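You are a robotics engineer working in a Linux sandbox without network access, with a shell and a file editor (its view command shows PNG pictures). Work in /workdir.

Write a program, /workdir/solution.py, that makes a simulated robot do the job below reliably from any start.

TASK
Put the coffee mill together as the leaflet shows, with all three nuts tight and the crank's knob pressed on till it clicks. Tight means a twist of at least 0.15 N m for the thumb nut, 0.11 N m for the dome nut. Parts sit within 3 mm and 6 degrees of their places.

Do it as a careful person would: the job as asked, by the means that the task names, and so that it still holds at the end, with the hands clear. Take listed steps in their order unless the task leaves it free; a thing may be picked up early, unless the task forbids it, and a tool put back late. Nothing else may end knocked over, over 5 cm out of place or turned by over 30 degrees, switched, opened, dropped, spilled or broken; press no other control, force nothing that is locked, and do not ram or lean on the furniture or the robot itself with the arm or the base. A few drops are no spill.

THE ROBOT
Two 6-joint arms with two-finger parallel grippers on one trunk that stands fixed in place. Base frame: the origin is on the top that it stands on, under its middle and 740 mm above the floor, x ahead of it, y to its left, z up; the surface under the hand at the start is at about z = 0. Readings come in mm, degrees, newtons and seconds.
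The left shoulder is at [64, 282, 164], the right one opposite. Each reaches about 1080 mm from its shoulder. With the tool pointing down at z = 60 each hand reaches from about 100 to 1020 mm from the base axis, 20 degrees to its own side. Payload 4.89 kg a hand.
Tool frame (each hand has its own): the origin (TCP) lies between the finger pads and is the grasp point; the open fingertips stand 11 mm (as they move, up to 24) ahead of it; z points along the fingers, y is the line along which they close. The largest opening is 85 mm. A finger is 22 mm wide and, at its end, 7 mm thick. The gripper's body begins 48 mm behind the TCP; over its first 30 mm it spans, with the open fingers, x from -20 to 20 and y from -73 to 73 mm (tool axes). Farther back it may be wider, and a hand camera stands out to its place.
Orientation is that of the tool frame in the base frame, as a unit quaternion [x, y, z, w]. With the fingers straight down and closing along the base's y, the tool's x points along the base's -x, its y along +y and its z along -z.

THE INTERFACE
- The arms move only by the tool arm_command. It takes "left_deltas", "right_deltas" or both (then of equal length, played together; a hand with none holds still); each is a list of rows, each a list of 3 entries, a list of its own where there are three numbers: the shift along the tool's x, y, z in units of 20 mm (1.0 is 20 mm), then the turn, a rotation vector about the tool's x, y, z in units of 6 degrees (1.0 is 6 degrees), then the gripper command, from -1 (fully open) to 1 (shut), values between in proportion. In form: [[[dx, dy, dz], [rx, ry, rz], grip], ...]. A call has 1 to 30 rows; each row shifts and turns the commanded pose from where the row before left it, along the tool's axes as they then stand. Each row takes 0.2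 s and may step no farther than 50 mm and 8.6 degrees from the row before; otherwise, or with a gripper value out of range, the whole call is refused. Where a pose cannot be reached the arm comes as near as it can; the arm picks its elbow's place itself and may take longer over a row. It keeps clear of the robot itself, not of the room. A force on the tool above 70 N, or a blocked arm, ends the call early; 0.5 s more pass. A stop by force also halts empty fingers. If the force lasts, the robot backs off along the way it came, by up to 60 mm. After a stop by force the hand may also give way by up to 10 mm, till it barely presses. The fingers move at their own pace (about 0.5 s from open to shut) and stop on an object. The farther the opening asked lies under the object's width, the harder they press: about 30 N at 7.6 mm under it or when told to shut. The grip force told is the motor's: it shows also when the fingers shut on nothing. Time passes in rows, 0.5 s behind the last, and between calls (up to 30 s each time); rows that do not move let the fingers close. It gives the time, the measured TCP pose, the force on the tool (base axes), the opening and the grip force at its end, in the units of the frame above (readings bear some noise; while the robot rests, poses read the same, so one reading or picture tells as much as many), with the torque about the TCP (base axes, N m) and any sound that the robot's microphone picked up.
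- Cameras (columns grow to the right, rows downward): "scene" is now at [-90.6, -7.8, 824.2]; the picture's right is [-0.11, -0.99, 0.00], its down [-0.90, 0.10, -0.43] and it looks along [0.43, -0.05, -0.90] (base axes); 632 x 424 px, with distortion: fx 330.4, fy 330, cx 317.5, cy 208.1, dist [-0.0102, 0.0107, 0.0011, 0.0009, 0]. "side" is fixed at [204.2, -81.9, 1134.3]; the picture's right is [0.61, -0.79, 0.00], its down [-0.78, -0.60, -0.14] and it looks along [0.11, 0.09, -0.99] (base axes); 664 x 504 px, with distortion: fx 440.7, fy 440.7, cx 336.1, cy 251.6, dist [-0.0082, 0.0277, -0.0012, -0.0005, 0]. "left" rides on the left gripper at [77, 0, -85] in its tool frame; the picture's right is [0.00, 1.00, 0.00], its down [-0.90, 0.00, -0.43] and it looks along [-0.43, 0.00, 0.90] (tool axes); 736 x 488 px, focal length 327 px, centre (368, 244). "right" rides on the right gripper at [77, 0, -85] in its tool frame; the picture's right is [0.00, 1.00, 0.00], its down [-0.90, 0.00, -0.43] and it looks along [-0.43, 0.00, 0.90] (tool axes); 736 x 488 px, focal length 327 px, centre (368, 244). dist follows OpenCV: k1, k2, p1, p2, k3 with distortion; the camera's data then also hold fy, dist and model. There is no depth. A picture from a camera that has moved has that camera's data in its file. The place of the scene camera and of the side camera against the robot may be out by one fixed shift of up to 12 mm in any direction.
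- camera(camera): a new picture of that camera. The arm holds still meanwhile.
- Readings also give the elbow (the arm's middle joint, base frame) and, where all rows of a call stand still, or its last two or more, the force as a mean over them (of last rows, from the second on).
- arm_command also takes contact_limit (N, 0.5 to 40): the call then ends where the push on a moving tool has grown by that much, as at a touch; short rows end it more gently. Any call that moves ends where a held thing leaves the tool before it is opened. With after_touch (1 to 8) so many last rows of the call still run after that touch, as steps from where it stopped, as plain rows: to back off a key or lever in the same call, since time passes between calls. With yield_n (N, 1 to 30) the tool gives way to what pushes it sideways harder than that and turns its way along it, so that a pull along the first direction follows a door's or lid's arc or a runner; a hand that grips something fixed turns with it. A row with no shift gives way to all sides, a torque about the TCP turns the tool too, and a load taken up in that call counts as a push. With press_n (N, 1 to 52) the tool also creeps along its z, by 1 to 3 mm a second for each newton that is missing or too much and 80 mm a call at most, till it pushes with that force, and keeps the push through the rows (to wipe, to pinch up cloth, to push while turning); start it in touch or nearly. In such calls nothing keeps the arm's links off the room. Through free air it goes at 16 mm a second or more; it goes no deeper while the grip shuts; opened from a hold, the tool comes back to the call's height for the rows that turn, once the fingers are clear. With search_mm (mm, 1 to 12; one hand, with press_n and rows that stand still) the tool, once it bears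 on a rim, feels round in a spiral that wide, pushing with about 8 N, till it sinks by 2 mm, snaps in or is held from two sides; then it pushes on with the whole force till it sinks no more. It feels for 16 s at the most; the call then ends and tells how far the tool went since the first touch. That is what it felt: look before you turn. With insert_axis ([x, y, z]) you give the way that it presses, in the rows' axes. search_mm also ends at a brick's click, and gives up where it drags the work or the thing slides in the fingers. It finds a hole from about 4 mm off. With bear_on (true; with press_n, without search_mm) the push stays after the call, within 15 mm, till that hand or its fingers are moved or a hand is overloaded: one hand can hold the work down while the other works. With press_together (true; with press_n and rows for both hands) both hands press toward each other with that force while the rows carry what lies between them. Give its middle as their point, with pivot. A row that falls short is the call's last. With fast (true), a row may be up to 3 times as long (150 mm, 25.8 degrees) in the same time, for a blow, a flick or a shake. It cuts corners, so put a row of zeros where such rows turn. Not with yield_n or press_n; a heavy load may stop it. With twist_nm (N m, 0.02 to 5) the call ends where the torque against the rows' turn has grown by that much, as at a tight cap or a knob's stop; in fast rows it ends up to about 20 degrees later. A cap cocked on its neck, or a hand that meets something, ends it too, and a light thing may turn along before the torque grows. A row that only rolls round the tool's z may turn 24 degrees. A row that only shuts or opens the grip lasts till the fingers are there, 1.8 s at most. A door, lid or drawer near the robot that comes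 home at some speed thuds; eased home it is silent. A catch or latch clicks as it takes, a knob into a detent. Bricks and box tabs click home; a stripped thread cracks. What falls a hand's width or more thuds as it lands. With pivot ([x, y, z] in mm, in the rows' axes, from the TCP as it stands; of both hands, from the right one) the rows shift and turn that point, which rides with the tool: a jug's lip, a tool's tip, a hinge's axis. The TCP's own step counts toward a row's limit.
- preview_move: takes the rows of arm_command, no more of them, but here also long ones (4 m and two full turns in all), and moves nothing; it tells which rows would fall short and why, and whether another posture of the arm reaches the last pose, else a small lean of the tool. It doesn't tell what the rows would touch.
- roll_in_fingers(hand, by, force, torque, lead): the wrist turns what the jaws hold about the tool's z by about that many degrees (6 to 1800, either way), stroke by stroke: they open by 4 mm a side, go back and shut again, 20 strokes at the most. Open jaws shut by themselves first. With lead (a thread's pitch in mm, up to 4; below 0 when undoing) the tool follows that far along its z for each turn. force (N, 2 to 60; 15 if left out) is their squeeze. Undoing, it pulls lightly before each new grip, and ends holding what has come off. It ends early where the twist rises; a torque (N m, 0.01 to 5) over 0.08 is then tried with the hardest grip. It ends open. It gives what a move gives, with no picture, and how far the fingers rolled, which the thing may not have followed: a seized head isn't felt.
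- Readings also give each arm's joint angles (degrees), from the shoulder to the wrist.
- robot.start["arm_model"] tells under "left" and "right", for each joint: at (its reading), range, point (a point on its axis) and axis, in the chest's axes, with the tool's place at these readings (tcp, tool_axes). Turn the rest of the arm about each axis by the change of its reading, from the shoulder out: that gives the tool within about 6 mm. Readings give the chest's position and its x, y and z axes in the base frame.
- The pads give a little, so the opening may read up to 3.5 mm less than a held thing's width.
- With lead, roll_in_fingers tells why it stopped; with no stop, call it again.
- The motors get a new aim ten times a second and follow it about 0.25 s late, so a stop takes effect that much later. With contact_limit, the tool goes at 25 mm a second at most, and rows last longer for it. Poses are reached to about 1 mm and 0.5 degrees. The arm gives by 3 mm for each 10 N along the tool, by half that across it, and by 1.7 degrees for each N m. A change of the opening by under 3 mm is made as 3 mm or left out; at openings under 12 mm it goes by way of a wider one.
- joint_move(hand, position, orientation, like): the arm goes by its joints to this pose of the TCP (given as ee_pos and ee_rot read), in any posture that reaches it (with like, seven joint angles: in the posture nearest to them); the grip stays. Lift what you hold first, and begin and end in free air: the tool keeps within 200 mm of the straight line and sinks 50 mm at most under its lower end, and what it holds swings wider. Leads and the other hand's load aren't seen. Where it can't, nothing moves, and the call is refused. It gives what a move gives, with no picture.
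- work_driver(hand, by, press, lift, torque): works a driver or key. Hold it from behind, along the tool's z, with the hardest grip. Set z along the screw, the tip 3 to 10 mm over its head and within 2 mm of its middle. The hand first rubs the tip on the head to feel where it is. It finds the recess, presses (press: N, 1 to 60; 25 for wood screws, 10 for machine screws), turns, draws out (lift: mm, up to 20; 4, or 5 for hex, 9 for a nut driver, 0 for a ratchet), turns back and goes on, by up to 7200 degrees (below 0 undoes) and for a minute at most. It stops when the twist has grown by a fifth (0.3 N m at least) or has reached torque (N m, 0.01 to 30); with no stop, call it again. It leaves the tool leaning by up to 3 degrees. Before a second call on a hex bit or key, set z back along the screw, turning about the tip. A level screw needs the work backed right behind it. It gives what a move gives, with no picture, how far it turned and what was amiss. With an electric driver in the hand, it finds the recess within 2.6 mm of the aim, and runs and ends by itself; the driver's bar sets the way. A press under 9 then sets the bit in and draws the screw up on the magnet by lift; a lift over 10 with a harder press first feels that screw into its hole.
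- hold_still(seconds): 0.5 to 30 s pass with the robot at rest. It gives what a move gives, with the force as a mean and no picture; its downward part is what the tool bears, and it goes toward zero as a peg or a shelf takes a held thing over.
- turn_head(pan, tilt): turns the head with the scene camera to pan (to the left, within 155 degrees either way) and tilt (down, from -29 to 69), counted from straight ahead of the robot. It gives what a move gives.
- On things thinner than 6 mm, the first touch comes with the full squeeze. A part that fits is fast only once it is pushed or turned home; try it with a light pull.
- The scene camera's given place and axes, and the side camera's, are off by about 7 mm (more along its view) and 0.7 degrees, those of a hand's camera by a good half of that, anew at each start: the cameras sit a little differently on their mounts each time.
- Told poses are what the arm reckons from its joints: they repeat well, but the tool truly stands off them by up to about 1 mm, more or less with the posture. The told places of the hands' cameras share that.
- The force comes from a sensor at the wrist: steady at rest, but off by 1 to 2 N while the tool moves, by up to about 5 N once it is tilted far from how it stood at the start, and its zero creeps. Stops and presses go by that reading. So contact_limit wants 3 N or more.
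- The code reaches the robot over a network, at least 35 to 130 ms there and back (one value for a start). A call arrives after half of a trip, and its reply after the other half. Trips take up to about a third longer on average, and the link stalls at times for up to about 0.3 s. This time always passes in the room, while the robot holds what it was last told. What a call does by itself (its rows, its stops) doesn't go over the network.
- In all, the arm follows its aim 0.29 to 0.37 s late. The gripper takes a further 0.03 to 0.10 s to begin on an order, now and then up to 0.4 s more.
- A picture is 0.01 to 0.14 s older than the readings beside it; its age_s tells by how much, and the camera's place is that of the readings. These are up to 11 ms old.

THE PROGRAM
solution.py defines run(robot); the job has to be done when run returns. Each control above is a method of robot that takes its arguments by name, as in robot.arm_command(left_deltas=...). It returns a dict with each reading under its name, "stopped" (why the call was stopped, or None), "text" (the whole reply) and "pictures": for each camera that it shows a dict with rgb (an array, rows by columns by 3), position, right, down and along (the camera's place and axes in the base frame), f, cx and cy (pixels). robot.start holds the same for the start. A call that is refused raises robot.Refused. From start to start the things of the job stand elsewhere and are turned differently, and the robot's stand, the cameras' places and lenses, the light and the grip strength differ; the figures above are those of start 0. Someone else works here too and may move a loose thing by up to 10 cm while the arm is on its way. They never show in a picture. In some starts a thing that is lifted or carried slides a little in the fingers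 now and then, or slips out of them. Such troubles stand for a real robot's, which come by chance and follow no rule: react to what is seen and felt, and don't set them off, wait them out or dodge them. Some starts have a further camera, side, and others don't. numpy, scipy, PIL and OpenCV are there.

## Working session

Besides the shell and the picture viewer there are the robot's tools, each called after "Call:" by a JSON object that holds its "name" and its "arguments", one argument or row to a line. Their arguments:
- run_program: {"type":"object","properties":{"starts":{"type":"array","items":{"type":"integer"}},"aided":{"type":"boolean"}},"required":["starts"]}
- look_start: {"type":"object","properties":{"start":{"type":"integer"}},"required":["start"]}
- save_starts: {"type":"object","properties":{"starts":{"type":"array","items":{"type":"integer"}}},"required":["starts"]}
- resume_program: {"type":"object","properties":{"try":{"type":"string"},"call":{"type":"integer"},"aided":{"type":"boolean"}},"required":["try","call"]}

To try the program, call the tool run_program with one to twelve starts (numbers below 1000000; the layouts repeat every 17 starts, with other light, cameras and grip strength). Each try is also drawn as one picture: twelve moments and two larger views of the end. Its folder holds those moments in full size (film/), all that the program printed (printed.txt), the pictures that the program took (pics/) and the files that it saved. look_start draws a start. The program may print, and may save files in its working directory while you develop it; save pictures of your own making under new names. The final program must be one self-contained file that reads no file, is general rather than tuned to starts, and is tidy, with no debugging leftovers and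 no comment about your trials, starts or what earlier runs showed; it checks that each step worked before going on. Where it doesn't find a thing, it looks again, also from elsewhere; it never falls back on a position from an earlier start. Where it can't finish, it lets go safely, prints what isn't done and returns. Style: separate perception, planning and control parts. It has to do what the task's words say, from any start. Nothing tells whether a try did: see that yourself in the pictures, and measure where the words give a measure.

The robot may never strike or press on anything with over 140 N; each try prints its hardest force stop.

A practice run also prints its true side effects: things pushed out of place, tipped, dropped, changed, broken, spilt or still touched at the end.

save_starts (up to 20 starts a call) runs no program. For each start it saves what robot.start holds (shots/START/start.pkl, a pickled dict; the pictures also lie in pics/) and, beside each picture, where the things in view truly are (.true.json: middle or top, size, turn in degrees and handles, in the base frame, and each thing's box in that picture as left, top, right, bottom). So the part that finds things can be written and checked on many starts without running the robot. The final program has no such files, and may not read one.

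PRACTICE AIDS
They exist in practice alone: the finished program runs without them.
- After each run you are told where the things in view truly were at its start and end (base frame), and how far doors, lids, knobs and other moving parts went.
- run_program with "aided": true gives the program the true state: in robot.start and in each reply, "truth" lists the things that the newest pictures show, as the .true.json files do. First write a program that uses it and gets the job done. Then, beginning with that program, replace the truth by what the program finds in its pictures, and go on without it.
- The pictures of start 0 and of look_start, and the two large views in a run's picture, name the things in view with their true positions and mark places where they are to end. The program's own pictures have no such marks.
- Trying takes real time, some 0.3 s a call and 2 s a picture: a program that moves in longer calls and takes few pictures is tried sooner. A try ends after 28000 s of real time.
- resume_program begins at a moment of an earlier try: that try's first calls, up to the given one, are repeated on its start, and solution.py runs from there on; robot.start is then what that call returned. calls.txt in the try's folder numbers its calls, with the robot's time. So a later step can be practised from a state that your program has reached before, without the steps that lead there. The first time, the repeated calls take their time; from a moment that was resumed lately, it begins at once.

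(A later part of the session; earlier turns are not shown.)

View /workdir/v/e.png

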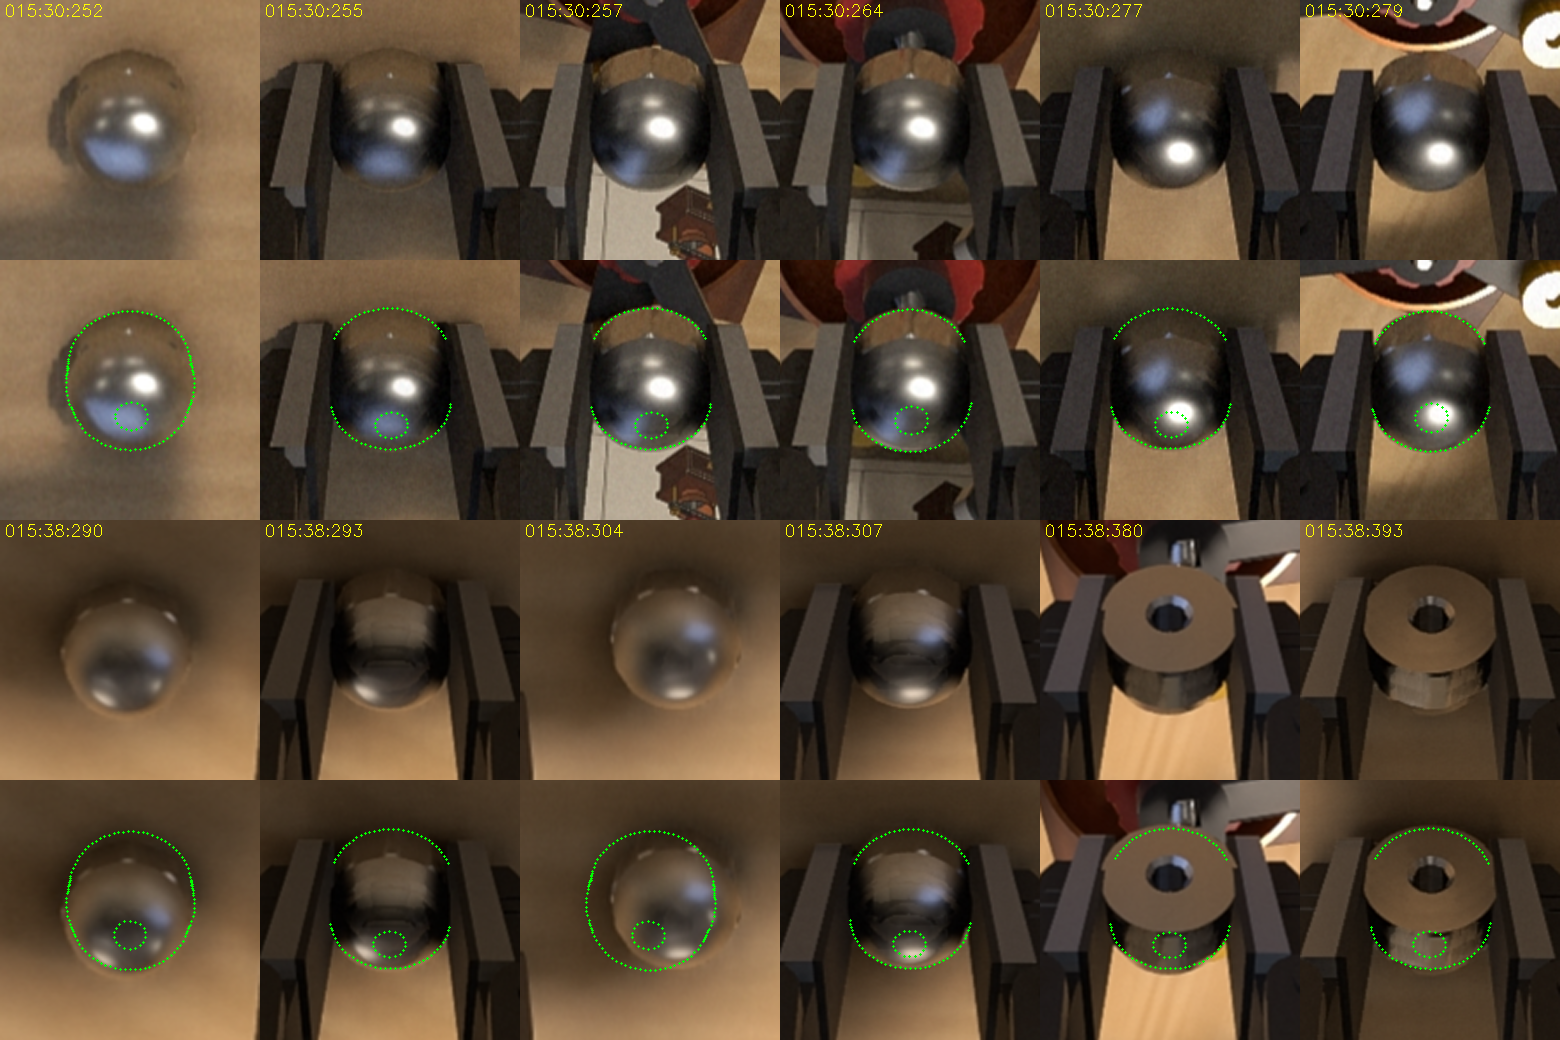

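```bash
cd /workdir && wc -l src/*.py && cat src/00_head.py src/10_solids.py src/15_gripper.py
```

```text
   103 src/00_head.py
   192 src/10_solids.py
    49 src/15_gripper.py
   183 src/20_parts.py
   262 src/30_vision.py
   155 src/35_search.py
   322 src/40_planning.py
   102 src/50_arm.py
   246 src/60_hands.py
   130 src/65_scout.py
   494 src/70_job.py
  2238 total
"""Assembles the coffee mill, step by step as its leaflet shows.

The file has four parts: geometry (poses and solid models), perception (finding
and measuring things in pictures), planning (reach, clearance, choice of grasps)
and control (arm commands and the assembly steps).  Lengths are in mm, angles in
degrees, forces in N; poses are 4 x 4 matrices in the robot's base frame.
"""
import contextlib
import copy
import functools
import itertools
import typing

import cv2
import numpy as np
from scipy import ndimage
from scipy.optimize import least_squares
from scipy.spatial.transform import Rotation

HANDS = ("left", "right")


class StepFailed(Exception):
    """A step did not work out; the message says what was seen or felt."""


# =============================================================================
# Geometry
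# =============================================================================

def shift(x=0.0, y=0.0, z=0.0):
    pose = np.eye(4)
    pose[:3, 3] = x, y, z
    return pose


def turn(axis, degrees):
    c, s = np.cos(np.radians(degrees)), np.sin(np.radians(degrees))
    i, j = {"x": (1, 2), "y": (2, 0), "z": (0, 1)}[axis]
    pose = np.eye(4)
    pose[i, i], pose[i, j], pose[j, i], pose[j, j] = c, -s, s, c
    return pose


def twist(values):
    """Pose from a shift (3 values) and a rotation vector in degrees (3 values)."""
    pose = shift(*values[:3])
    pose[:3, :3] = cv2.Rodrigues(np.radians(np.asarray(values[3:], float)))[0]
    return pose


def untwist(pose):
    return np.r_[pose[:3, 3], Rotation.from_matrix(pose[:3, :3]).as_rotvec(degrees=True)]


def inverse(pose):
    back = np.eye(4)
    back[:3, :3] = pose[:3, :3].T
    back[:3, 3] = -pose[:3, :3].T @ pose[:3, 3]
    return back


def apply(pose, points):
    return np.asarray(points, float) @ pose[:3, :3].T + pose[:3, 3]


def flat_pose(x, y, yaw=0.0, z=0.0):
    return shift(x, y, z) @ turn("z", yaw)


def yaw_of(pose):
    return np.degrees(np.arctan2(pose[1, 0], pose[0, 0]))


def wrap(degrees, period=360.0):
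    return (degrees + period / 2) % period - period / 2


def unit(vector):
    return vector / np.maximum(np.linalg.norm(vector, axis=-1, keepdims=True), 1e-9)


def tool_pose(point, yaw=0.0, lean=0.0):
    """Fingers down at `point`; the camera faces along `yaw`, and `lean` tips the fingers that way."""
    return shift(*point) @ turn("z", yaw) @ turn("y", 180.0 - lean)


def tool_yaw(pose):
    return np.degrees(np.arctan2(-pose[0, 1], pose[1, 1]))


def raised(pose, height):
    return shift(z=height) @ pose


def between(start, end, step=40.0, swing=8.0):
    """Poses along the straight way from `start` (left out) to `end`."""
    travel = end[:3, 3] - start[:3, 3]
    spin = untwist(inverse(start) @ end)[3:]
    count = int(max(1, np.ceil(np.linalg.norm(travel) / step), np.ceil(np.linalg.norm(spin) / swing)))
    return [shift(*(travel * k / count)) @ start @ twist(np.r_[0, 0, 0, spin * k / count])
            for k in range(1, count + 1)]


class Block:
    """A box between two corners."""

    def __init__(self, low, high):
        self.low, self.high = np.array(low, float), np.array(high, float)

    def distance(self, points):
        gaps = np.maximum(self.low - points, points - self.high)
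        return np.linalg.norm(np.maximum(gaps, 0), axis=-1) + np.minimum(gaps.max(axis=-1), 0)

    def crossing(self, points, eye):
        """How far from each point its line of sight to `eye` enters the box and leaves it."""
        with np.errstate(divide="ignore", invalid="ignore"):
            bounds = np.array([self.low - points, self.high - points]) / unit(eye - points)
        leave = np.minimum(bounds.max(axis=0).min(axis=1), np.linalg.norm(eye - points, axis=1))
        return np.maximum(bounds.min(axis=0).max(axis=1), 0), leave

    def hides(self, points, eye):
        enter, leave = self.crossing(points, eye)
        return leave > enter

    def skin(self, step):
        """Points all over the faces."""
        axes = [np.linspace(a, b, 2 + int((b - a) / step)) for a, b in zip(self.low, self.high)]
        points = np.stack(np.meshgrid(*axes), -1).reshape(-1, 3)
        return points[self.distance(points) > -1e-6]

    def creases(self, spacing):
        for axis in range(3):
            length = self.high[axis] - self.low[axis]
            count = max(1, int(length / spacing))
            others = [k for k in range(3) if k != axis]
            for corner in itertools.product(*[(self.low[k], self.high[k]) for k in others]):
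                points = np.empty((count, 3))
                points[:, others] = corner
                points[:, axis] = self.low[axis] + (np.arange(count) + 0.5) * length / count
                yield points, np.tile(np.eye(3)[axis], (count, 1))

    def flanks(self, eye, spacing):
        return []


class Turned:
    """A body of revolution about its own z axis, from (height, radius) pairs, bottom first."""

    def __init__(self, profile, x=0.0, y=0.0, pose=None, smooth=()):
        self.z, self.r = np.array(profile, float).T
        self.pose = shift(x, y) if pose is None else pose
        self.back = inverse(self.pose)
        self.smooth = smooth
        self.slope = np.arctan2(-np.diff(self.r), np.diff(self.z))
        corners = apply(self.pose, list(itertools.product(*[(-self.r.max(), self.r.max())] * 2, self.z[[0, -1]])))
        self.low, self.high = corners.min(axis=0), corners.max(axis=0)

    def distance(self, points):
        local = apply(self.back, points)
        z, r = local[..., 2], np.hypot(local[..., 0], local[..., 1])
        nearest = np.full(z.shape, np.inf)
        heights, radii = np.r_[self.z[0], self.z, self.z[-1]], np.r_[0, self.r, 0]
        for z0, r0, dz, dr in zip(heights, radii, np.diff(heights), np.diff(radii)):
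            along = np.clip(((z - z0) * dz + (r - r0) * dr) / max(dz * dz + dr * dr, 1e-9), 0, 1)
            nearest = np.minimum(nearest, np.hypot(z - z0 - along * dz, r - r0 - along * dr))
        return np.where(r < np.interp(z, self.z, self.r, left=-1, right=-1), -nearest, nearest)

    def placed(self, z, r, angle, rise, spread, spin):
        c, s = np.cos(angle), np.sin(angle)
        points = np.stack(np.broadcast_arrays(r * c, r * s, z), -1)
        tangents = np.stack(np.broadcast_arrays(spread * c - spin * s, spread * s + spin * c, rise + 0 * z), -1)
        return apply(self.pose, points), unit(tangents) @ self.pose[:3, :3].T

    def creases(self, spacing):
        for k, (z, r) in enumerate(zip(self.z, self.r)):
            if k not in self.smooth and r > 0:
                angles = np.linspace(0, 2 * np.pi, max(10, int(2 * np.pi * r / spacing)), endpoint=False)
                yield self.placed(z, r, angles, 0.0, 0.0, 1.0)

    def flanks(self, eye, spacing):
        """The outline that the curved faces have as seen from `eye`."""
        eye = apply(self.back, eye)
        reach, bearing = max(np.hypot(eye[0], eye[1]), 1e-6), np.arctan2(eye[1], eye[0])

        def grazing(z, r, slope):
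            return (r - (eye[2] - z) * np.tan(slope)) / reach

        for k, slope in enumerate(self.slope):
            dz, dr = self.z[k + 1] - self.z[k], self.r[k + 1] - self.r[k]
            cosine = grazing(self.z[k], self.r[k], slope) if dz > 0.01 else 2.0
            if abs(cosine) < 1:
                count = max(1, int(np.hypot(dz, dr) / spacing))
                share = (np.arange(count) + 0.5) / count
                for angle in (bearing - np.arccos(cosine), bearing + np.arccos(cosine)):
                    yield self.placed(self.z[k] + share * dz, self.r[k] + share * dr, angle, dz, dr, 0.0)
        for k in self.smooth:
            angles = np.linspace(0, 2 * np.pi, max(10, int(2 * np.pi * self.r[k] / spacing)), endpoint=False)
            below, above = (np.cos(angles - bearing) > grazing(self.z[k], self.r[k], s) for s in self.slope[k - 1:k + 1])
            yield self.placed(self.z[k], self.r[k], angles[below != above], 0.0, 0.0, 1.0)


class Solid:
    """Bodies, less cuts, plus inserts; gives distances to it and the edges that a camera sees of it."""

    def __init__(self, bodies, cuts=(), inserts=(), spacing=2.5):
        self.bodies, self.cuts, self.inserts, self.spacing = list(bodies), list(cuts), list(inserts), spacing
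        self.low = np.min([b.low for b in self.bodies + self.inserts], axis=0)
        self.high = np.max([b.high for b in self.bodies + self.inserts], axis=0)
        self.box = Block(self.low, self.high)
        self.middle, self.radius = (self.low + self.high) / 2, np.linalg.norm(self.high - self.low) / 2
        self.creases = self.on_surface(
            [c for b in self.bodies + self.cuts + self.inserts for c in b.creases(spacing)])

    def distance(self, points):
        result = np.min([b.distance(points) for b in self.bodies], axis=0)
        for cut in self.cuts:
            result = np.maximum(result, -cut.distance(points))
        for insert in self.inserts:
            result = np.minimum(result, insert.distance(points))
        return result

    def on_surface(self, samples):
        points, tangents = (np.vstack([s[k] for s in samples] + [np.zeros((0, 3))]) for k in (0, 1))
        keep = np.abs(self.distance(points)) < 0.02
        return points[keep], tangents[keep]

    def voxels(self):
        """Cell size and, for each cell of the bounding box, whether it lies in the material."""
        cell = max(0.4, self.radius / 130)
        axes = [np.arange(a + cell / 2, b, cell, dtype=np.float32) for a, b in zip(self.low, self.high)]
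        filled = [self.distance(np.stack(np.meshgrid([x], *axes[1:], indexing="ij"), -1))[0] < -0.9 * cell
                  for x in axes[0]]
        return cell, np.pad(filled, 1)

    def skin(self):
        """Points all over the surface, a little over a millimetre apart."""
        cell, filled = self.voxels
        outer = ndimage.binary_dilation(filled)
        points = self.low + cell * (np.argwhere(outer & ~filled) - 0.5)
        return points[np.unique(np.round(points / 1.1), axis=0, return_index=True)[1]]

    def hides(self, points, eye):
        """Which of the points lie behind this solid, as seen from `eye`."""
        rays = unit(eye - points)
        enter, leave = self.box.crossing(points, eye)
        hidden = leave > enter
        if hidden.any():
            cell, filled = self.voxels
            way = enter[hidden, None] + (leave - enter)[hidden, None] * np.linspace(0, 1, 60) ** 1.5
            index = ((points[hidden, None] + way[..., None] * rays[hidden, None] - self.low) / cell + 1).astype(int)
            hidden[hidden] = filled[tuple(np.clip(index, 0, np.array(filled.shape) - 1).T)].any(axis=0)
        return hidden

    def edges(self, eye):
        """Points on the edges that are seen from `eye`, and the edges' directions there."""
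        flanks = self.on_surface([f for b in self.bodies + self.inserts for f in b.flanks(eye, self.spacing)])
        points, tangents = (np.vstack(pair) for pair in zip(self.creases, flanks))
        seen = ~self.hides(points, eye)
        return points[seen], tangents[seen]


def beads(capsules, count=5):
    """Points along capsules (rows of two ends and a radius), and their radii."""
    return np.linspace(capsules[:, :3], capsules[:, 3:6], count).reshape(-1, 3), np.tile(capsules[:, 6], count)


class Limbs:
    """Capsules that stand between a camera and the table."""

    def __init__(self, capsules):
        self.centres, self.radii = beads(capsules, 12)

    def hides(self, points, eye):
        offsets = self.centres - eye
        along = unit(points - eye) @ offsets.T
        return ((along > 0) & ((offsets ** 2).sum(axis=1) - along ** 2 < (self.radii + 10) ** 2)).any(axis=-1)


class Chart:
    """A grid of cells over a rectangle of the table."""

    def __init__(self, cell, low, high):
        self.cell, self.corner = cell, np.array(low, float)
        self.shape = tuple(((high - self.corner) / cell).astype(int))

    def cells(self, points):
        index = ((points[..., :2] - self.corner) / self.cell + 0.5).astype(int)
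        return np.clip(index[..., 0], 0, self.shape[0] - 1), np.clip(index[..., 1], 0, self.shape[1] - 1)

    def places(self):
        return self.corner + self.cell * np.moveaxis(np.indices(self.shape, np.float32), 0, -1)

class Gripper:
    """Shape of a hand in its tool frame, for an opening `gap`."""
    OPEN = 85.2
    CAMERA = np.array([[0.0, -0.9026, -0.4305, 77.0], [1.0, 0.0, 0.0, 0.0],
                       [0.0, -0.4305, 0.9026, -85.0], [0.0, 0.0, 0.0, 1.0]])

    @staticmethod
    def tip(gap):
        """How far the fingertips stand ahead of the TCP."""
        return 11.0 + 0.95 * (np.sqrt(57.15 ** 2 - (gap / 2 - 5.0) ** 2) - 43.04)

    @classmethod
    def fingers(cls, gap):
        """Boxes round the two pads, then round their links and the palm."""
        tip, face = cls.tip(gap), gap / 2
        spans = [(11, face, face + 7.5, tip - 37.5, tip), (8, face + 7, face + 12, tip - 20, tip - 6),
                 (8, face + 7, face + 17, tip - 40, tip - 20), (14, face + 3, face + 31, tip - 55, tip - 38),
                 (20, max(face, 10), max(face + 31, 46), tip - 68, tip - 48),
                 (20, 10, max(face + 31, 64), -95, tip - 66)]
        return [Block((-x, min(s * a, s * b), z0), (x, max(s * a, s * b), z1))
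                for x, a, b, z0, z1 in spans for s in (-1, 1)] + [Block((-20, -32, -80), (20, 32, -48))]

    @classmethod
    @functools.cache
    def skin(cls, gap):
        """Points all over the hand, with its housing and camera."""
        housing = [Block((-38, -22, -140), (38, 22, -76)), Block((-26, -36, -140), (26, 36, -76)),
                   Block((-56, -18, -124), (-33, 18, -80)), Block((58, -18, -120), (100, 18, -77))]
        fingers = cls.fingers(gap)
        return np.vstack([b.skin(4) for b in fingers[:4]] + [b.skin(8) for b in fingers[4:]]
                         + [b.skin(12) for b in housing]).astype(np.float32)


class Pads:
    """The crisp edges of the finger pads, from which a hand camera learns how it sits on its mount."""
    LINES = np.array([[(-11, 0.11, -36), (-11, 0.10, -7)], [(-6, -0.22, 0), (6, -0.22, 0)],
                      [(9.84, 0.7, -1.16), (9.84, 5.5, -1.16)], [(11, 6.72, -36), (11, 6.72, -7)],
                      [(11, 1.62, -36), (11, 1.62, -7)], [(11, 1.8, -36.8), (11, 6.0, -36.8)]])

    def __init__(self, gap):
        runs = [np.linspace(a, b, max(4, int(np.linalg.norm(b - a)))) for a, b in self.LINES]
        points = np.vstack(runs) + [0, gap / 2, Gripper.tip(gap)]
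        tangents = np.vstack([unit(np.gradient(run, axis=0)) for run in runs])
        self.samples = np.vstack([points, points * [1, -1, 1]]), np.vstack([tangents, tangents * [1, -1, 1]])

    def edges(self, eye):
        return self.samples
```

```bash
cd /workdir && cat src/20_parts.py
```

```text
# =============================================================================
# The mill's parts
# =============================================================================

class Pinch:
    """A place where the pads can take a part.

    They close across `width` there and touch along a band that rises by `height` from `point`.
    `spin` turns the closing line about the part's axis, `slant` tips it.
    """

    def __init__(self, point, width, height, spin=0.0, slant=0.0, slack=18.0, cost=0.0):
        self.frame = tool_pose(point, spin) @ turn("x", slant)
        self.width, self.height, self.opening, self.cost = width, height, min(width + slack, 85.0), cost

    def turned(self):
        """The same pinch with the hand the other way round."""
        other = copy.copy(self)
        other.frame = self.frame @ turn("z", 180)
        return other


class Grasp:
    """A pinch taken with the tool leaning; the fingertips' middle lies `aside` and `ahead` of the band's foot."""

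    def __init__(self, pinch, lean=0.0, aside=0.0, ahead=0.0):
        self.width, self.opening, self.lean = pinch.width, pinch.opening, lean
        self.tool = pinch.frame @ turn("y", -lean) @ shift(aside, 0, ahead - Gripper.tip(pinch.width))
        band = apply(inverse(self.tool) @ pinch.frame, np.linspace([0, 0, 0], [0, 0, -pinch.height], 30))
        held = (np.abs(band[:, 0]) < 9) & (band[:, 2] < Gripper.tip(pinch.width) + 0.01)
        self.touch = pinch.height * held.mean()
        self.middle = band[held].mean(axis=0) if held.any() else None
        self.cost = pinch.cost + abs(lean) / 30 + abs(aside) / 20 + 8 / (self.touch + 0.01) + abs(ahead) / 50
        self.corners = apply(self.tool, [(x, 0, Gripper.tip(pinch.width)) for x in (-11, 11)])

    def suits(self, pose):
        """Whether the tool points down, and the fingertips keep off the table, with the part in this pose."""
        return pose[2, :3] @ self.tool[:3, 2] < -0.5 and apply(pose, self.corners)[:, 2].min() > 1.0


class Kind:
    """A sort of part: its shape, how it can lie on the table and where it can be taken.

    `period` is the turn about its axis after which it looks the same, 0 if it is round.
    `rests` are its poses on the table other than upright, as (height of its origin, tilt).
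    `tint` is its colour against the table's: logarithms of the ratios of lightness, redness and blueness.
    A `shiny` part takes on the colours round it; a `wobbly` one is more likely to lie on its side than to stand.
    """

    def __init__(self, name, tint, solid, period, pinches, rests=(), shiny=False, wobbly=False):
        self.name, self.tint, self.solid, self.period, self.pinches = name, tint, solid, period, pinches
        self.rests = [np.eye(4)] + [shift(z=height) @ turn("y", tilt) for height, tilt in rests]
        self.shiny, self.usual_rest = shiny, self.rests[wobbly]
        self.spins = [turn("z", angle) for angle in np.arange(0, 360, period or 15)]

    def shows_turn(self, pose):
        """Whether it looks different when it is turned on the table as it lies in this pose."""
        return bool(self.period) or abs(pose[2, 2]) < 0.95

    def spins_in(self, pose):
        """The turns about its axis that leave it as it lies, with the pinches level."""
        return self.spins if abs(pose[2, 2]) > 0.95 else self.spins[::12]

    def rests_toward(self, pose):
        """The rests between upright and the one it has in `pose`, upright first."""
        steps = int(np.argmin([abs(rest[2, 2] - pose[2, 2]) for rest in self.rests]))
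        return self.rests[:steps + 1] + self.rests[:1] * (steps == 0)

    def grasps(self):
        """All grasps that hold it well enough to move it about, best first."""
        pinches = self.pinches + [pinch.turned() for pinch in self.pinches if self.period]
        leans = [0, 12, -12, 24, -24, 34, -34, 45, -45, 56, -56] + [90, -90, 135, -135, 180] * (len(self.rests) > 1)
        grasps = set()
        for pinch, lean in itertools.product(pinches, leans):
            choice = [Grasp(pinch, lean, aside, ahead) for aside in ((0, -5, 5, -8, 8) if lean else (0,))
                      for ahead in ((13, 9, 4, 0, -2, -4, -6) if lean else (0,))]
            choice = sorted((grasp for grasp in choice if grasp.touch > 3), key=lambda grasp: grasp.cost)
            clear = functools.cache(
                lambda g: self.solid.distance(apply(g.tool, Gripper.skin(round(g.opening)))).min() >= 0)
            for rests in itertools.combinations_with_replacement(self.rests, 2):
                fitting = (g for g in choice if all(any(g.suits(r @ s) for s in self.spins[::12]) for r in rests))
                grasps.update(itertools.islice(filter(clear, fitting), 2))
        return sorted(grasps, key=lambda grasp: (grasp.cost, *grasp.tool.ravel()))


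def bored(profile, bore, spacing=1.0, smooth=()):
    """A turned part with a straight bore right through it."""
    return Solid([Turned(profile, smooth=smooth)], [Turned([(0, bore), (profile[-1][0], bore)])], spacing=spacing)


CASE = Kind("case", (-0.5, 0.07, 0.12), Solid(
    [Block((-66, -66, 75.5), (66, 66, 86.5)), Block((-65.2, -65.2, 0), (65.2, 65.2, 15)),
     Block((-58, -58, 15), (58, 58, 75.5))]
    + [Turned([(86.5, 5.5), (130, 5.5), (130, 3), (147, 3), (148, 2)], x, smooth=(3,)) for x in (-55, 55)],
    [Turned([(40, 20), (79.5, 20), (79.5, 27.7), (86.5, 27.7)]), Block((-48, -58, 15), (48, 50, 56))],
    [Turned([(61, 12), (63, 12), (63, 2.9), (68, 2.9), (70, 1)])]),
    360, [Pinch((0, side * 41.3, 72.5), 49.3, 14, slack=16) for side in (-1, 1)])

DRAWER = Kind("drawer", (-0.45, 0.02, 0.0), Solid(
    [Block((-51.4, -45, 0), (51.4, -40, 44.5)), Block((-46.7, -40, 0), (46.7, 64.3, 39)),
     Turned([(0, 3.5), (10.8, 3.5), (10.8, 8.7), (20, 8.7)], pose=shift(0, -45, 23.5) @ turn("x", 90))],
    [Block((-42, -36.2, 4), (42, 55, 39))]),
    360, [Pinch((side * 44.35, y, 16), 4.7, 23, 90, slack=20) for y in (-12, 15, 36) for side in (-1, 1)])

SHAFT = Kind("burr shaft", (-0.3, -0.04, 0.05), Solid(
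    [Turned([(0, 17.1), (1, 17.1), (27.6, 8.1), (27.6, 6), (96, 6)]),
     Turned([(96, 3), (115, 3), (116.5, 2)], smooth=(1,))], spacing=1.5),
    0, [Pinch((0, 0, 72), 12, 24, slack=22), Pinch((0, 0, 36), 12, 24, slack=22)], [(17.1, 97.0)], shiny=True)

SQUARE = Solid([Block((-3.8, -3.8, 96), (3.8, 3.8, 106.5))], spacing=0.6)

RING = Kind("ring burr", (-0.55, -0.11, 0.19), Solid(
    [Turned([(0, 27.1), (19.5, 27.1)])], [Turned([(0, 12), (6, 12), (19.5, 22.1)])], spacing=1.5),
    0, [Pinch((0, 0, 3), 54.2, 16.5)], [(27.1, 90), (19.5, 180)])

HOPPER = Kind("hopper", (-0.7, 0.31, -0.11), Solid(
    [Turned([(0, 28.6), (8, 28.6), (22.6, 41.6), (39.5, 46.6)], smooth=(2,))],
    [Turned([(0, 26), (8, 26), (22.6, 39), (39.5, 44.1)], smooth=(2,))], spacing=2),
    0, [Pinch((0, side * 40.4, 25), 3.9, 15, slant=side * 16.5) for side in (1, -1)])

BRIDGE = Kind("bridge", (-0.7, -0.14, 0.23), Solid(
    [Block((-66.7, -11.8, 0), (66.7, 11.8, 9))],
    [Turned([(0, radius), (9, radius)], x) for x, radius in ((0, 6.5), (-55, 3.8), (55, 3.8))], spacing=1.5),
    180, [Pinch((x, 0, 1.5), 23.6, 7.5) for x in (0, 25, -25)])

THUMB_NUT = Kind("thumb nut", (-0.1, 0.0, -0.33), bored([(0, 7), (3, 7), (3, 11.6), (14, 11.6)], 3.3),
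                 0, [Pinch((0, 0, 3), 23.4, 11)], [(11.6, 90), (14, 180)])

BUSH = Kind("bush", (0.22, -0.13, 0.18), bored([(0, 12), (9, 12)], 6.4),
            0, [Pinch((0, 0, 1.5), 24, 7.5)], [(12, 90)])

WHEEL = Kind("setting wheel", (-0.6, 0.55, 0.15), bored([(0, 20.6), (8, 20.6)], 6.4, 1.5),
             0, [Pinch((0, 0, 1.5), 41, 6.5)], [(20.6, 90)])

CRANK = Kind("crank", (-0.64, -0.12, 0.21), Solid(
    [Turned([(0, 12), (12, 12)]), Block((0, -6.4, 1.2), (85, 6.4, 8.5)),
     Turned([(0, 10), (10, 10), (10, 4), (24.5, 4), (26, 2.5)], 85, smooth=(3,))],
    [Block((-4.15, -4.15, 0), (4.15, 4.15, 12))], spacing=1.2),
    360, [Pinch((x, 0, 1.5), 12.8, 7, slack=20) for x in (27, 42, 58)]
    + [Pinch((85, 0, 11.5), 8, 13, spin, cost=2) for spin in (0, 45, 90, 135)])

DOME_NUT = Kind("dome nut", (-0.3, -0.03, 0.1), Solid(
    [Turned([(0, 12.9), (8.3, 12.9), (14, 11.4), (19.6, 6), (20, 3)], smooth=(1, 2, 3))], spacing=1),
    0, [Pinch((0, 0, 1.5), 25.8, 8)], [(12.9, 90)], shiny=True)

KNOB = Kind("knob", (-0.15, 0.04, -0.09), Solid(
    [Turned([(0, 11.4), (17.2, 11.4), (22.8, 15.5), (31.6, 15.8), (38.2, 13), (42, 9.7)], smooth=(2, 3, 4))],
    [Turned([(0, 5.3), (18, 5.3)])], spacing=1.2),
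    0, [Pinch((0, 0, 18), 31.6, 15)], [(11.2, 79.5), (42, 180)], wobbly=True)

KINDS = [CASE, DRAWER, HOPPER, RING, BRIDGE, CRANK, WHEEL, BUSH, THUMB_NUT, THUMB_NUT, SHAFT, KNOB, DOME_NUT]


class Thing:
    """One part and where it is: its pose is `local` in the frame of its `holder` (a hand, another part or none)."""

    def __init__(self, kind, pose):
        self.kind, self.holder, self.local, self.astray = kind, None, pose, False

    @property
    def pose(self):
        return self.local if self.holder is None else self.holder.pose @ self.local

    def hand_to(self, holder, pose=None):
        pose = self.pose if pose is None else pose
        self.holder, self.local = holder, pose if holder is None else inverse(holder.pose) @ pose

    def lose(self):
        """Notes that it is somewhere on the table round its last place, and has to be found again."""
        self.hand_to(None, raised(self.pose, -apply(self.pose, self.kind.solid.skin)[:, 2].min()))
        self.astray = True

    @property
    def footing(self):
        """The level frame on the table under it."""
        return flat_pose(*self.pose[:2, 3], tool_yaw(self.pose))

    @property
    def upright(self):
        return self.pose[2, 2] > 0.95
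```

```bash
cd /workdir && cat src/30_vision.py
```

```text
# =============================================================================
# Perception
# =============================================================================

def sample(image, pixels):
    """Bilinear look-up at an array (rows, columns, 2) of pixel places; zero outside the image."""
    pixels = np.asarray(pixels, np.float32)
    return cv2.remap(image, pixels[..., 0], pixels[..., 1], cv2.INTER_LINEAR)


def edge_field(tones, floor):
    """Two channels: cosine and sine of twice the edge normal's angle, fading out where contrast is under `floor`."""
    across, down = (cv2.Sobel(tones, -1, *order, ksize=3) / 8 for order in ((1, 0), (0, 1)))
    xx, yy, xy = (across ** 2).sum(-1), (down ** 2).sum(-1), (across * down).sum(-1)
    return np.dstack([xx - yy, 2 * xy]) / (xx + yy + floor ** 2)[..., None]


def doubled(normals):
    return np.stack([normals[..., 0] ** 2 - normals[..., 1] ** 2, 2 * normals[..., 0] * normals[..., 1]], -1)


class Mount:
    """How far a hand camera sits off its told place: a shift and a turn in its own axes."""
    SPREAD = np.array([4.0, 4.0, 5.0, 0.3, 0.3, 0.3])

    def __init__(self):
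        self.error = np.zeros(6)


class Picture:
    """A hand camera's picture, with where the hand stood; `limbs` are the parts of the robot that it may show."""

    def __init__(self, data, mount, gap, limbs=None):
        self.rgb, self.mount, self.gap, self.limbs = np.asarray(data["rgb"], np.uint8), mount, gap, limbs
        self.focal, self.centre = data["f"], np.array([data["cx"], data["cy"]]) - 0.5
        told = shift(*data["position"])
        told[:3, :3] = Rotation.from_matrix(np.transpose([data["right"], data["down"], data["along"]])).as_matrix()
        self.tool = told @ inverse(Gripper.CAMERA)
        self.size = np.array(self.rgb.shape[1::-1])
        self.fingers = [Block(block.low - 0.6, block.high + 0.6) for block in Gripper.fingers(gap)]

    @property
    def pose(self):
        return self.tool @ Gripper.CAMERA @ twist(self.mount.error)

    def tones(self):
        """Smoothed logarithmic colours, so that an edge counts alike in light and in shade."""
        return np.log(cv2.GaussianBlur(self.rgb.astype(np.float32), (0, 0), 0.8) + 30)

    def field(self):
        return edge_field(self.tones, 0.022)

    def clear(self):
        """1 where the picture is not covered by the robot."""
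        mask = np.ones(self.rgb.shape[:2], np.uint8)
        if self.limbs:
            coarse = np.moveaxis(np.mgrid[2:self.size[0]:4, 2:self.size[1]:4], 0, -1).transpose(1, 0, 2)
            rays = np.dstack([coarse - self.centre, np.full(coarse.shape[:2], self.focal)])
            mask -= cv2.resize(self.limbs.hides(apply(self.pose, rays), self.pose[:3, 3]).astype(np.uint8), self.size)
        to_camera = inverse(Gripper.CAMERA @ twist(self.mount.error))
        for block in self.fingers:
            corners = self.project(apply(to_camera, list(itertools.product(*zip(block.low, block.high)))))
            cv2.fillConvexPoly(mask, cv2.convexHull(np.round(corners).astype(np.int32)), 0)
        mask[[0, -1]], mask[:, [0, -1]] = 0, 0
        return cv2.erode(mask, np.ones((7, 7), np.uint8)).astype(np.float32)

    def project(self, points):
        """Pixels of points given in the camera's frame."""
        return points[..., :2] / np.maximum(points[..., 2:], 1.0) * self.focal + self.centre

    def pixels(self, points):
        return self.project(apply(inverse(self.pose), points))

    def laid(self, image, chart, height):
        """An image of this picture's size, as it falls on a level plane over the chart."""
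        plane = inverse(self.pose)[:3] @ shift(*chart.corner, height) @ np.diag([chart.cell] * 3 + [1])[:, [1, 0, 3]]
        lens = np.array([[self.focal, 0, self.centre[0]], [0, self.focal, self.centre[1]], [0, 0, 1]])
        return cv2.warpPerspective(image, lens @ plane, chart.shape[::-1], flags=cv2.INTER_LINEAR | cv2.WARP_INVERSE_MAP)

    def normals(self, points, tangents):
        along = unit(self.project(points + 0.2 * tangents) - self.project(points))
        return np.stack([-along[..., 1], along[..., 0]], -1)

    def nearest_edges(self, pixels, normals, reach):
        """For each pixel, the offset along its normal to the likeliest edge, and that edge's weight."""
        offsets = np.arange(-reach - 1, reach + 1.01, 0.5)
        line = pixels[:, None] + offsets[:, None] * normals[:, None]
        profile = sum(sample(self.tones, line + k * normals[:, None, ::-1] * [1, -1]) for k in (-1.2, 0, 1.2)) / 3
        slope = np.linalg.norm(profile[:, 2:] - profile[:, :-2], axis=2)
        peaks = (slope[:, 1:-1] >= slope[:, 2:]) & (slope[:, 1:-1] >= slope[:, :-2])
        merit = peaks * np.sqrt(slope[:, 1:-1]) * np.exp(-(offsets[2:-2] / reach) ** 2)
        rows, best = np.arange(len(pixels)), merit.argmax(axis=1)
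        before, top, after = (slope[rows, best + k] for k in range(3))
        fine = np.clip(0.5 * (before - after) / np.minimum(before - 2 * top + after, -1e-6), -1, 1)
        inside = np.all((line[:, [0, -1]] > 2) & (line[:, [0, -1]] < self.size - 3), axis=(1, 2))
        return offsets[best + 2] + 0.5 * fine, inside * (merit.max(axis=1) > 0) * top ** 2 / (top ** 2 + 0.04 ** 2)


class Sighting:
    """The edges of a solid that a picture should show, less those behind the fingers or behind `others`."""

    def __init__(self, picture, solid, pose, others=(), fingers=True):
        self.picture = picture
        camera = picture.pose
        points, tangents = solid.edges(apply(inverse(pose), camera[:3, 3]))
        world = apply(pose, points)
        ahead = apply(inverse(camera), world)
        seen = (ahead[:, 2] > 30) & np.all(np.abs(picture.project(ahead) - picture.centre) < picture.size / 2 - 4, 1)
        limbs = [(picture.limbs, np.eye(4))] if picture.limbs else []
        for other, place in [(block, picture.tool) for block in picture.fingers] * fingers + limbs + list(others):
            if seen.any():
                back = inverse(place)
                seen[seen] = ~other.hides(apply(back, world[seen]), apply(back, camera[:3, 3]))
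        self.points, self.tangents, self.share = points[seen], tangents[seen], seen.mean() if len(seen) else 0.0

    def lay(self, in_camera):
        """Pixels and normals of the edges, for the solid's pose in the camera's frame."""
        points = apply(in_camera, self.points)
        return self.picture.project(points), self.picture.normals(points, self.tangents @ in_camera[:3, :3].T)

    def support(self, in_camera):
        """How well the picture's edges run along the solid's: near 0 by chance, 1 at best."""
        pixels, normals = self.lay(in_camera)
        return float((sample(self.picture.field, pixels[None])[0] * doubled(normals)).sum(-1).mean())


def adjust(terms, values, spread, reaches, centre=0.0):
    """Fits `values` so that model edges lie on picture edges.

    Each term is a sighting and a function from the values to the solid's pose in that camera's frame.
    `spread` is how far each value is expected to lie from `centre`; `reaches` are search widths in pixels.
    """
    values, firmness = np.array(values, float), 1 / np.asarray(spread, float) ** 2
    terms = [term for term in terms if len(term[0].points)]
    for reach in reaches if terms else ():
        slopes, misses, weights = [], [], []
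        for sighting, place in terms:
            pixels, normals = sighting.lay(place(values))
            miss, weight = sighting.picture.nearest_edges(pixels, normals, reach)
            moved = [sighting.picture.project(apply(place(values + step), sighting.points))
                     for step in 0.01 * np.eye(len(values))]
            slopes.append(((np.array(moved) - pixels) * normals).sum(-1).T / 0.01)
            misses.append(miss)
            weights.append(weight)
        slopes, misses, weights = np.vstack(slopes), np.concatenate(misses), np.concatenate(weights)
        step = np.zeros(len(values))
        for tolerance in (0.6, 0.4, 0.3, 0.2, 0.2):
            trust = 2 * weights / (1 + ((slopes @ step - misses) / (tolerance * reach)) ** 2)
            step = np.linalg.solve(slopes.T @ (trust[:, None] * slopes) + np.diag(firmness),
                                   slopes.T @ (trust * misses) - firmness * (values - centre))
        values += step
    return values


class Match:
    """Fits solids that keep their places to one another into pictures.

    `members` are (solid, pose) pairs; they move with `frame`, along and about whose axes each `spread` counts.
    """

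    def __init__(self, members, frame, pictures, others=()):
        self.members = [(solid, inverse(frame) @ pose) for solid, pose in members]
        self.start, self.values, self.pictures, self.others = frame, np.zeros(6), pictures, list(others)

    @property
    def frame(self):
        return self.start @ twist(self.values)

    @property
    def pose(self):
        """Where the first member now is."""
        return self.frame @ self.members[0][1]

    def terms(self):
        placed = [(solid, self.frame @ local) for solid, local in self.members]
        terms = [(Sighting(picture, *placed[k], self.others + placed[:k] + placed[k + 1:]),
                  lambda v, front=inverse(picture.pose) @ self.start, local=local: front @ twist(v) @ local)
                 for picture in self.pictures for k, (_, local) in enumerate(self.members)]
        return [term for term in terms if len(term[0].points)]

    def scan(self, *ranges, blur=1.5):
        """Jumps to the best of all combinations of the six ranges of values."""
        steps = np.array(list(itertools.product(*[np.atleast_1d(values) for values in ranges])), float)
        shifts, turns = steps[:, :3], steps[:, 3:]
        scores = np.zeros(len(steps))
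        for sighting, place in self.terms():
            picture, few = sighting.picture, slice(None, None, 1 + len(sighting.points) // 200)
            field, front = cv2.GaussianBlur(picture.field, (0, 0), blur), inverse(picture.pose) @ self.start
            for spin in np.unique(turns, axis=0):
                rows, in_camera = np.all(turns == spin, axis=1), place(self.values + np.r_[0, 0, 0, spin])
                points = apply(in_camera, sighting.points[few]) + (shifts[rows] @ front[:3, :3].T)[:, None]
                weights = doubled(sighting.lay(in_camera)[1][few]) * (few.step or 1)
                scores[rows] += (sample(field, picture.project(points)) * weights).sum(axis=(1, 2))
        best = steps[np.argmax(scores - 1e-6 * np.abs(steps).sum(axis=1))]
        self.start, self.values = self.start @ twist(self.values + best), np.zeros(6)
        return self

    def refine(self, spread, reaches=(4, 3, 2, 1.5)):
        for stage in (reaches[:2], reaches[2:]):
            self.values = adjust(self.terms(), self.values, np.maximum(spread, 1e-3), stage)
        return self

    def rate(self):
        """Sets `support`, how well the pictures bear the fit out, and `share`, how much of it they show."""
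        terms = self.terms()
        counts = np.array([len(sighting.points) for sighting, _ in terms])
        self.support = counts @ [s.support(place(self.values)) for s, place in terms] / max(counts.sum(), 1)
        self.share = max([sighting.share for sighting, _ in terms], default=0.0)
        return self


def square_angle(shaft_pose, pictures, others):
    """How far the square on the shaft is turned about the shaft's axis."""
    angles, span = np.arange(-45, 45, 3.0), np.arange(-1.5, 1.6, 0.3)
    supports = np.zeros(len(angles))
    for picture in pictures:
        matches = [Match([(SQUARE, shaft_pose @ turn("z", angle))], shaft_pose, [picture], others) for angle in angles]
        supports += [match.scan(span, span, 0, 0, 0, 0, blur=0.5).rate().support for match in matches]
    return angles[np.argmax(ndimage.gaussian_filter1d(supports, 1.5, mode="wrap"))]


def pad_terms(pictures):
    return [(Sighting(picture, Pads(picture.gap), picture.tool, fingers=False),
             lambda v: inverse(Gripper.CAMERA @ twist(v[:6]))) for picture in pictures]


def calibrate_on_fingers(pictures):
    """Sets the mount of the camera that took these pictures, all with the hand wide open."""
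    first = pictures[0]
    field = cv2.GaussianBlur(np.mean([edge_field(p.tones, 0.05) for p in pictures], axis=0), (0, 0), 1.2)
    points, tangents = (part[::3] for part in Pads(first.gap).samples)
    back = inverse(Gripper.CAMERA)
    points, tangents = apply(back, points), tangents @ back[:3, :3].T
    weights = doubled(first.normals(points, tangents))
    across = np.array(list(itertools.product(np.arange(-13, 13.1, 0.6), repeat=2)))
    best = (-np.inf, None)
    for depth in np.arange(-15, 15.1, 1.5):
        shifts = np.c_[across, np.full(len(across), depth)]
        scores = (sample(field, first.project(points - shifts[:, None])) * weights).sum(-1).mean(-1)
        best = max(best, (scores.max(), tuple(shifts[scores.argmax()])))
    first.mount.error = adjust(pad_terms(pictures), np.r_[best[1], 0, 0, 0], Mount.SPREAD / len(pictures) ** 0.5,
                               (4, 3, 2, 1.5, 1.5))
    for picture in pictures:
        picture.__dict__.pop("clear", None)



def calibrate_on_solid(pictures, solid, pose, others):
    """Improves the camera's mount from pictures of a solid taken at several turns of the wrist; returns its pose."""
    mount = pictures[0].mount
    values = np.r_[mount.error, np.zeros(6)]
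    for reaches in ((5, 3), (2, 1.5, 1.5)):
        terms = [(Sighting(picture, solid, pose @ twist(values[6:]), others),
                  lambda v, told=picture.tool @ Gripper.CAMERA: inverse(told @ twist(v[:6])) @ pose @ twist(v[6:]))
                 for picture in pictures]
        values = adjust(terms + pad_terms(pictures), values, np.r_[Mount.SPREAD, 5, 5, 2, 0.1, 0.1, 3], reaches)
        mount.error = values[:6]
    return pose @ twist(values[6:])
```

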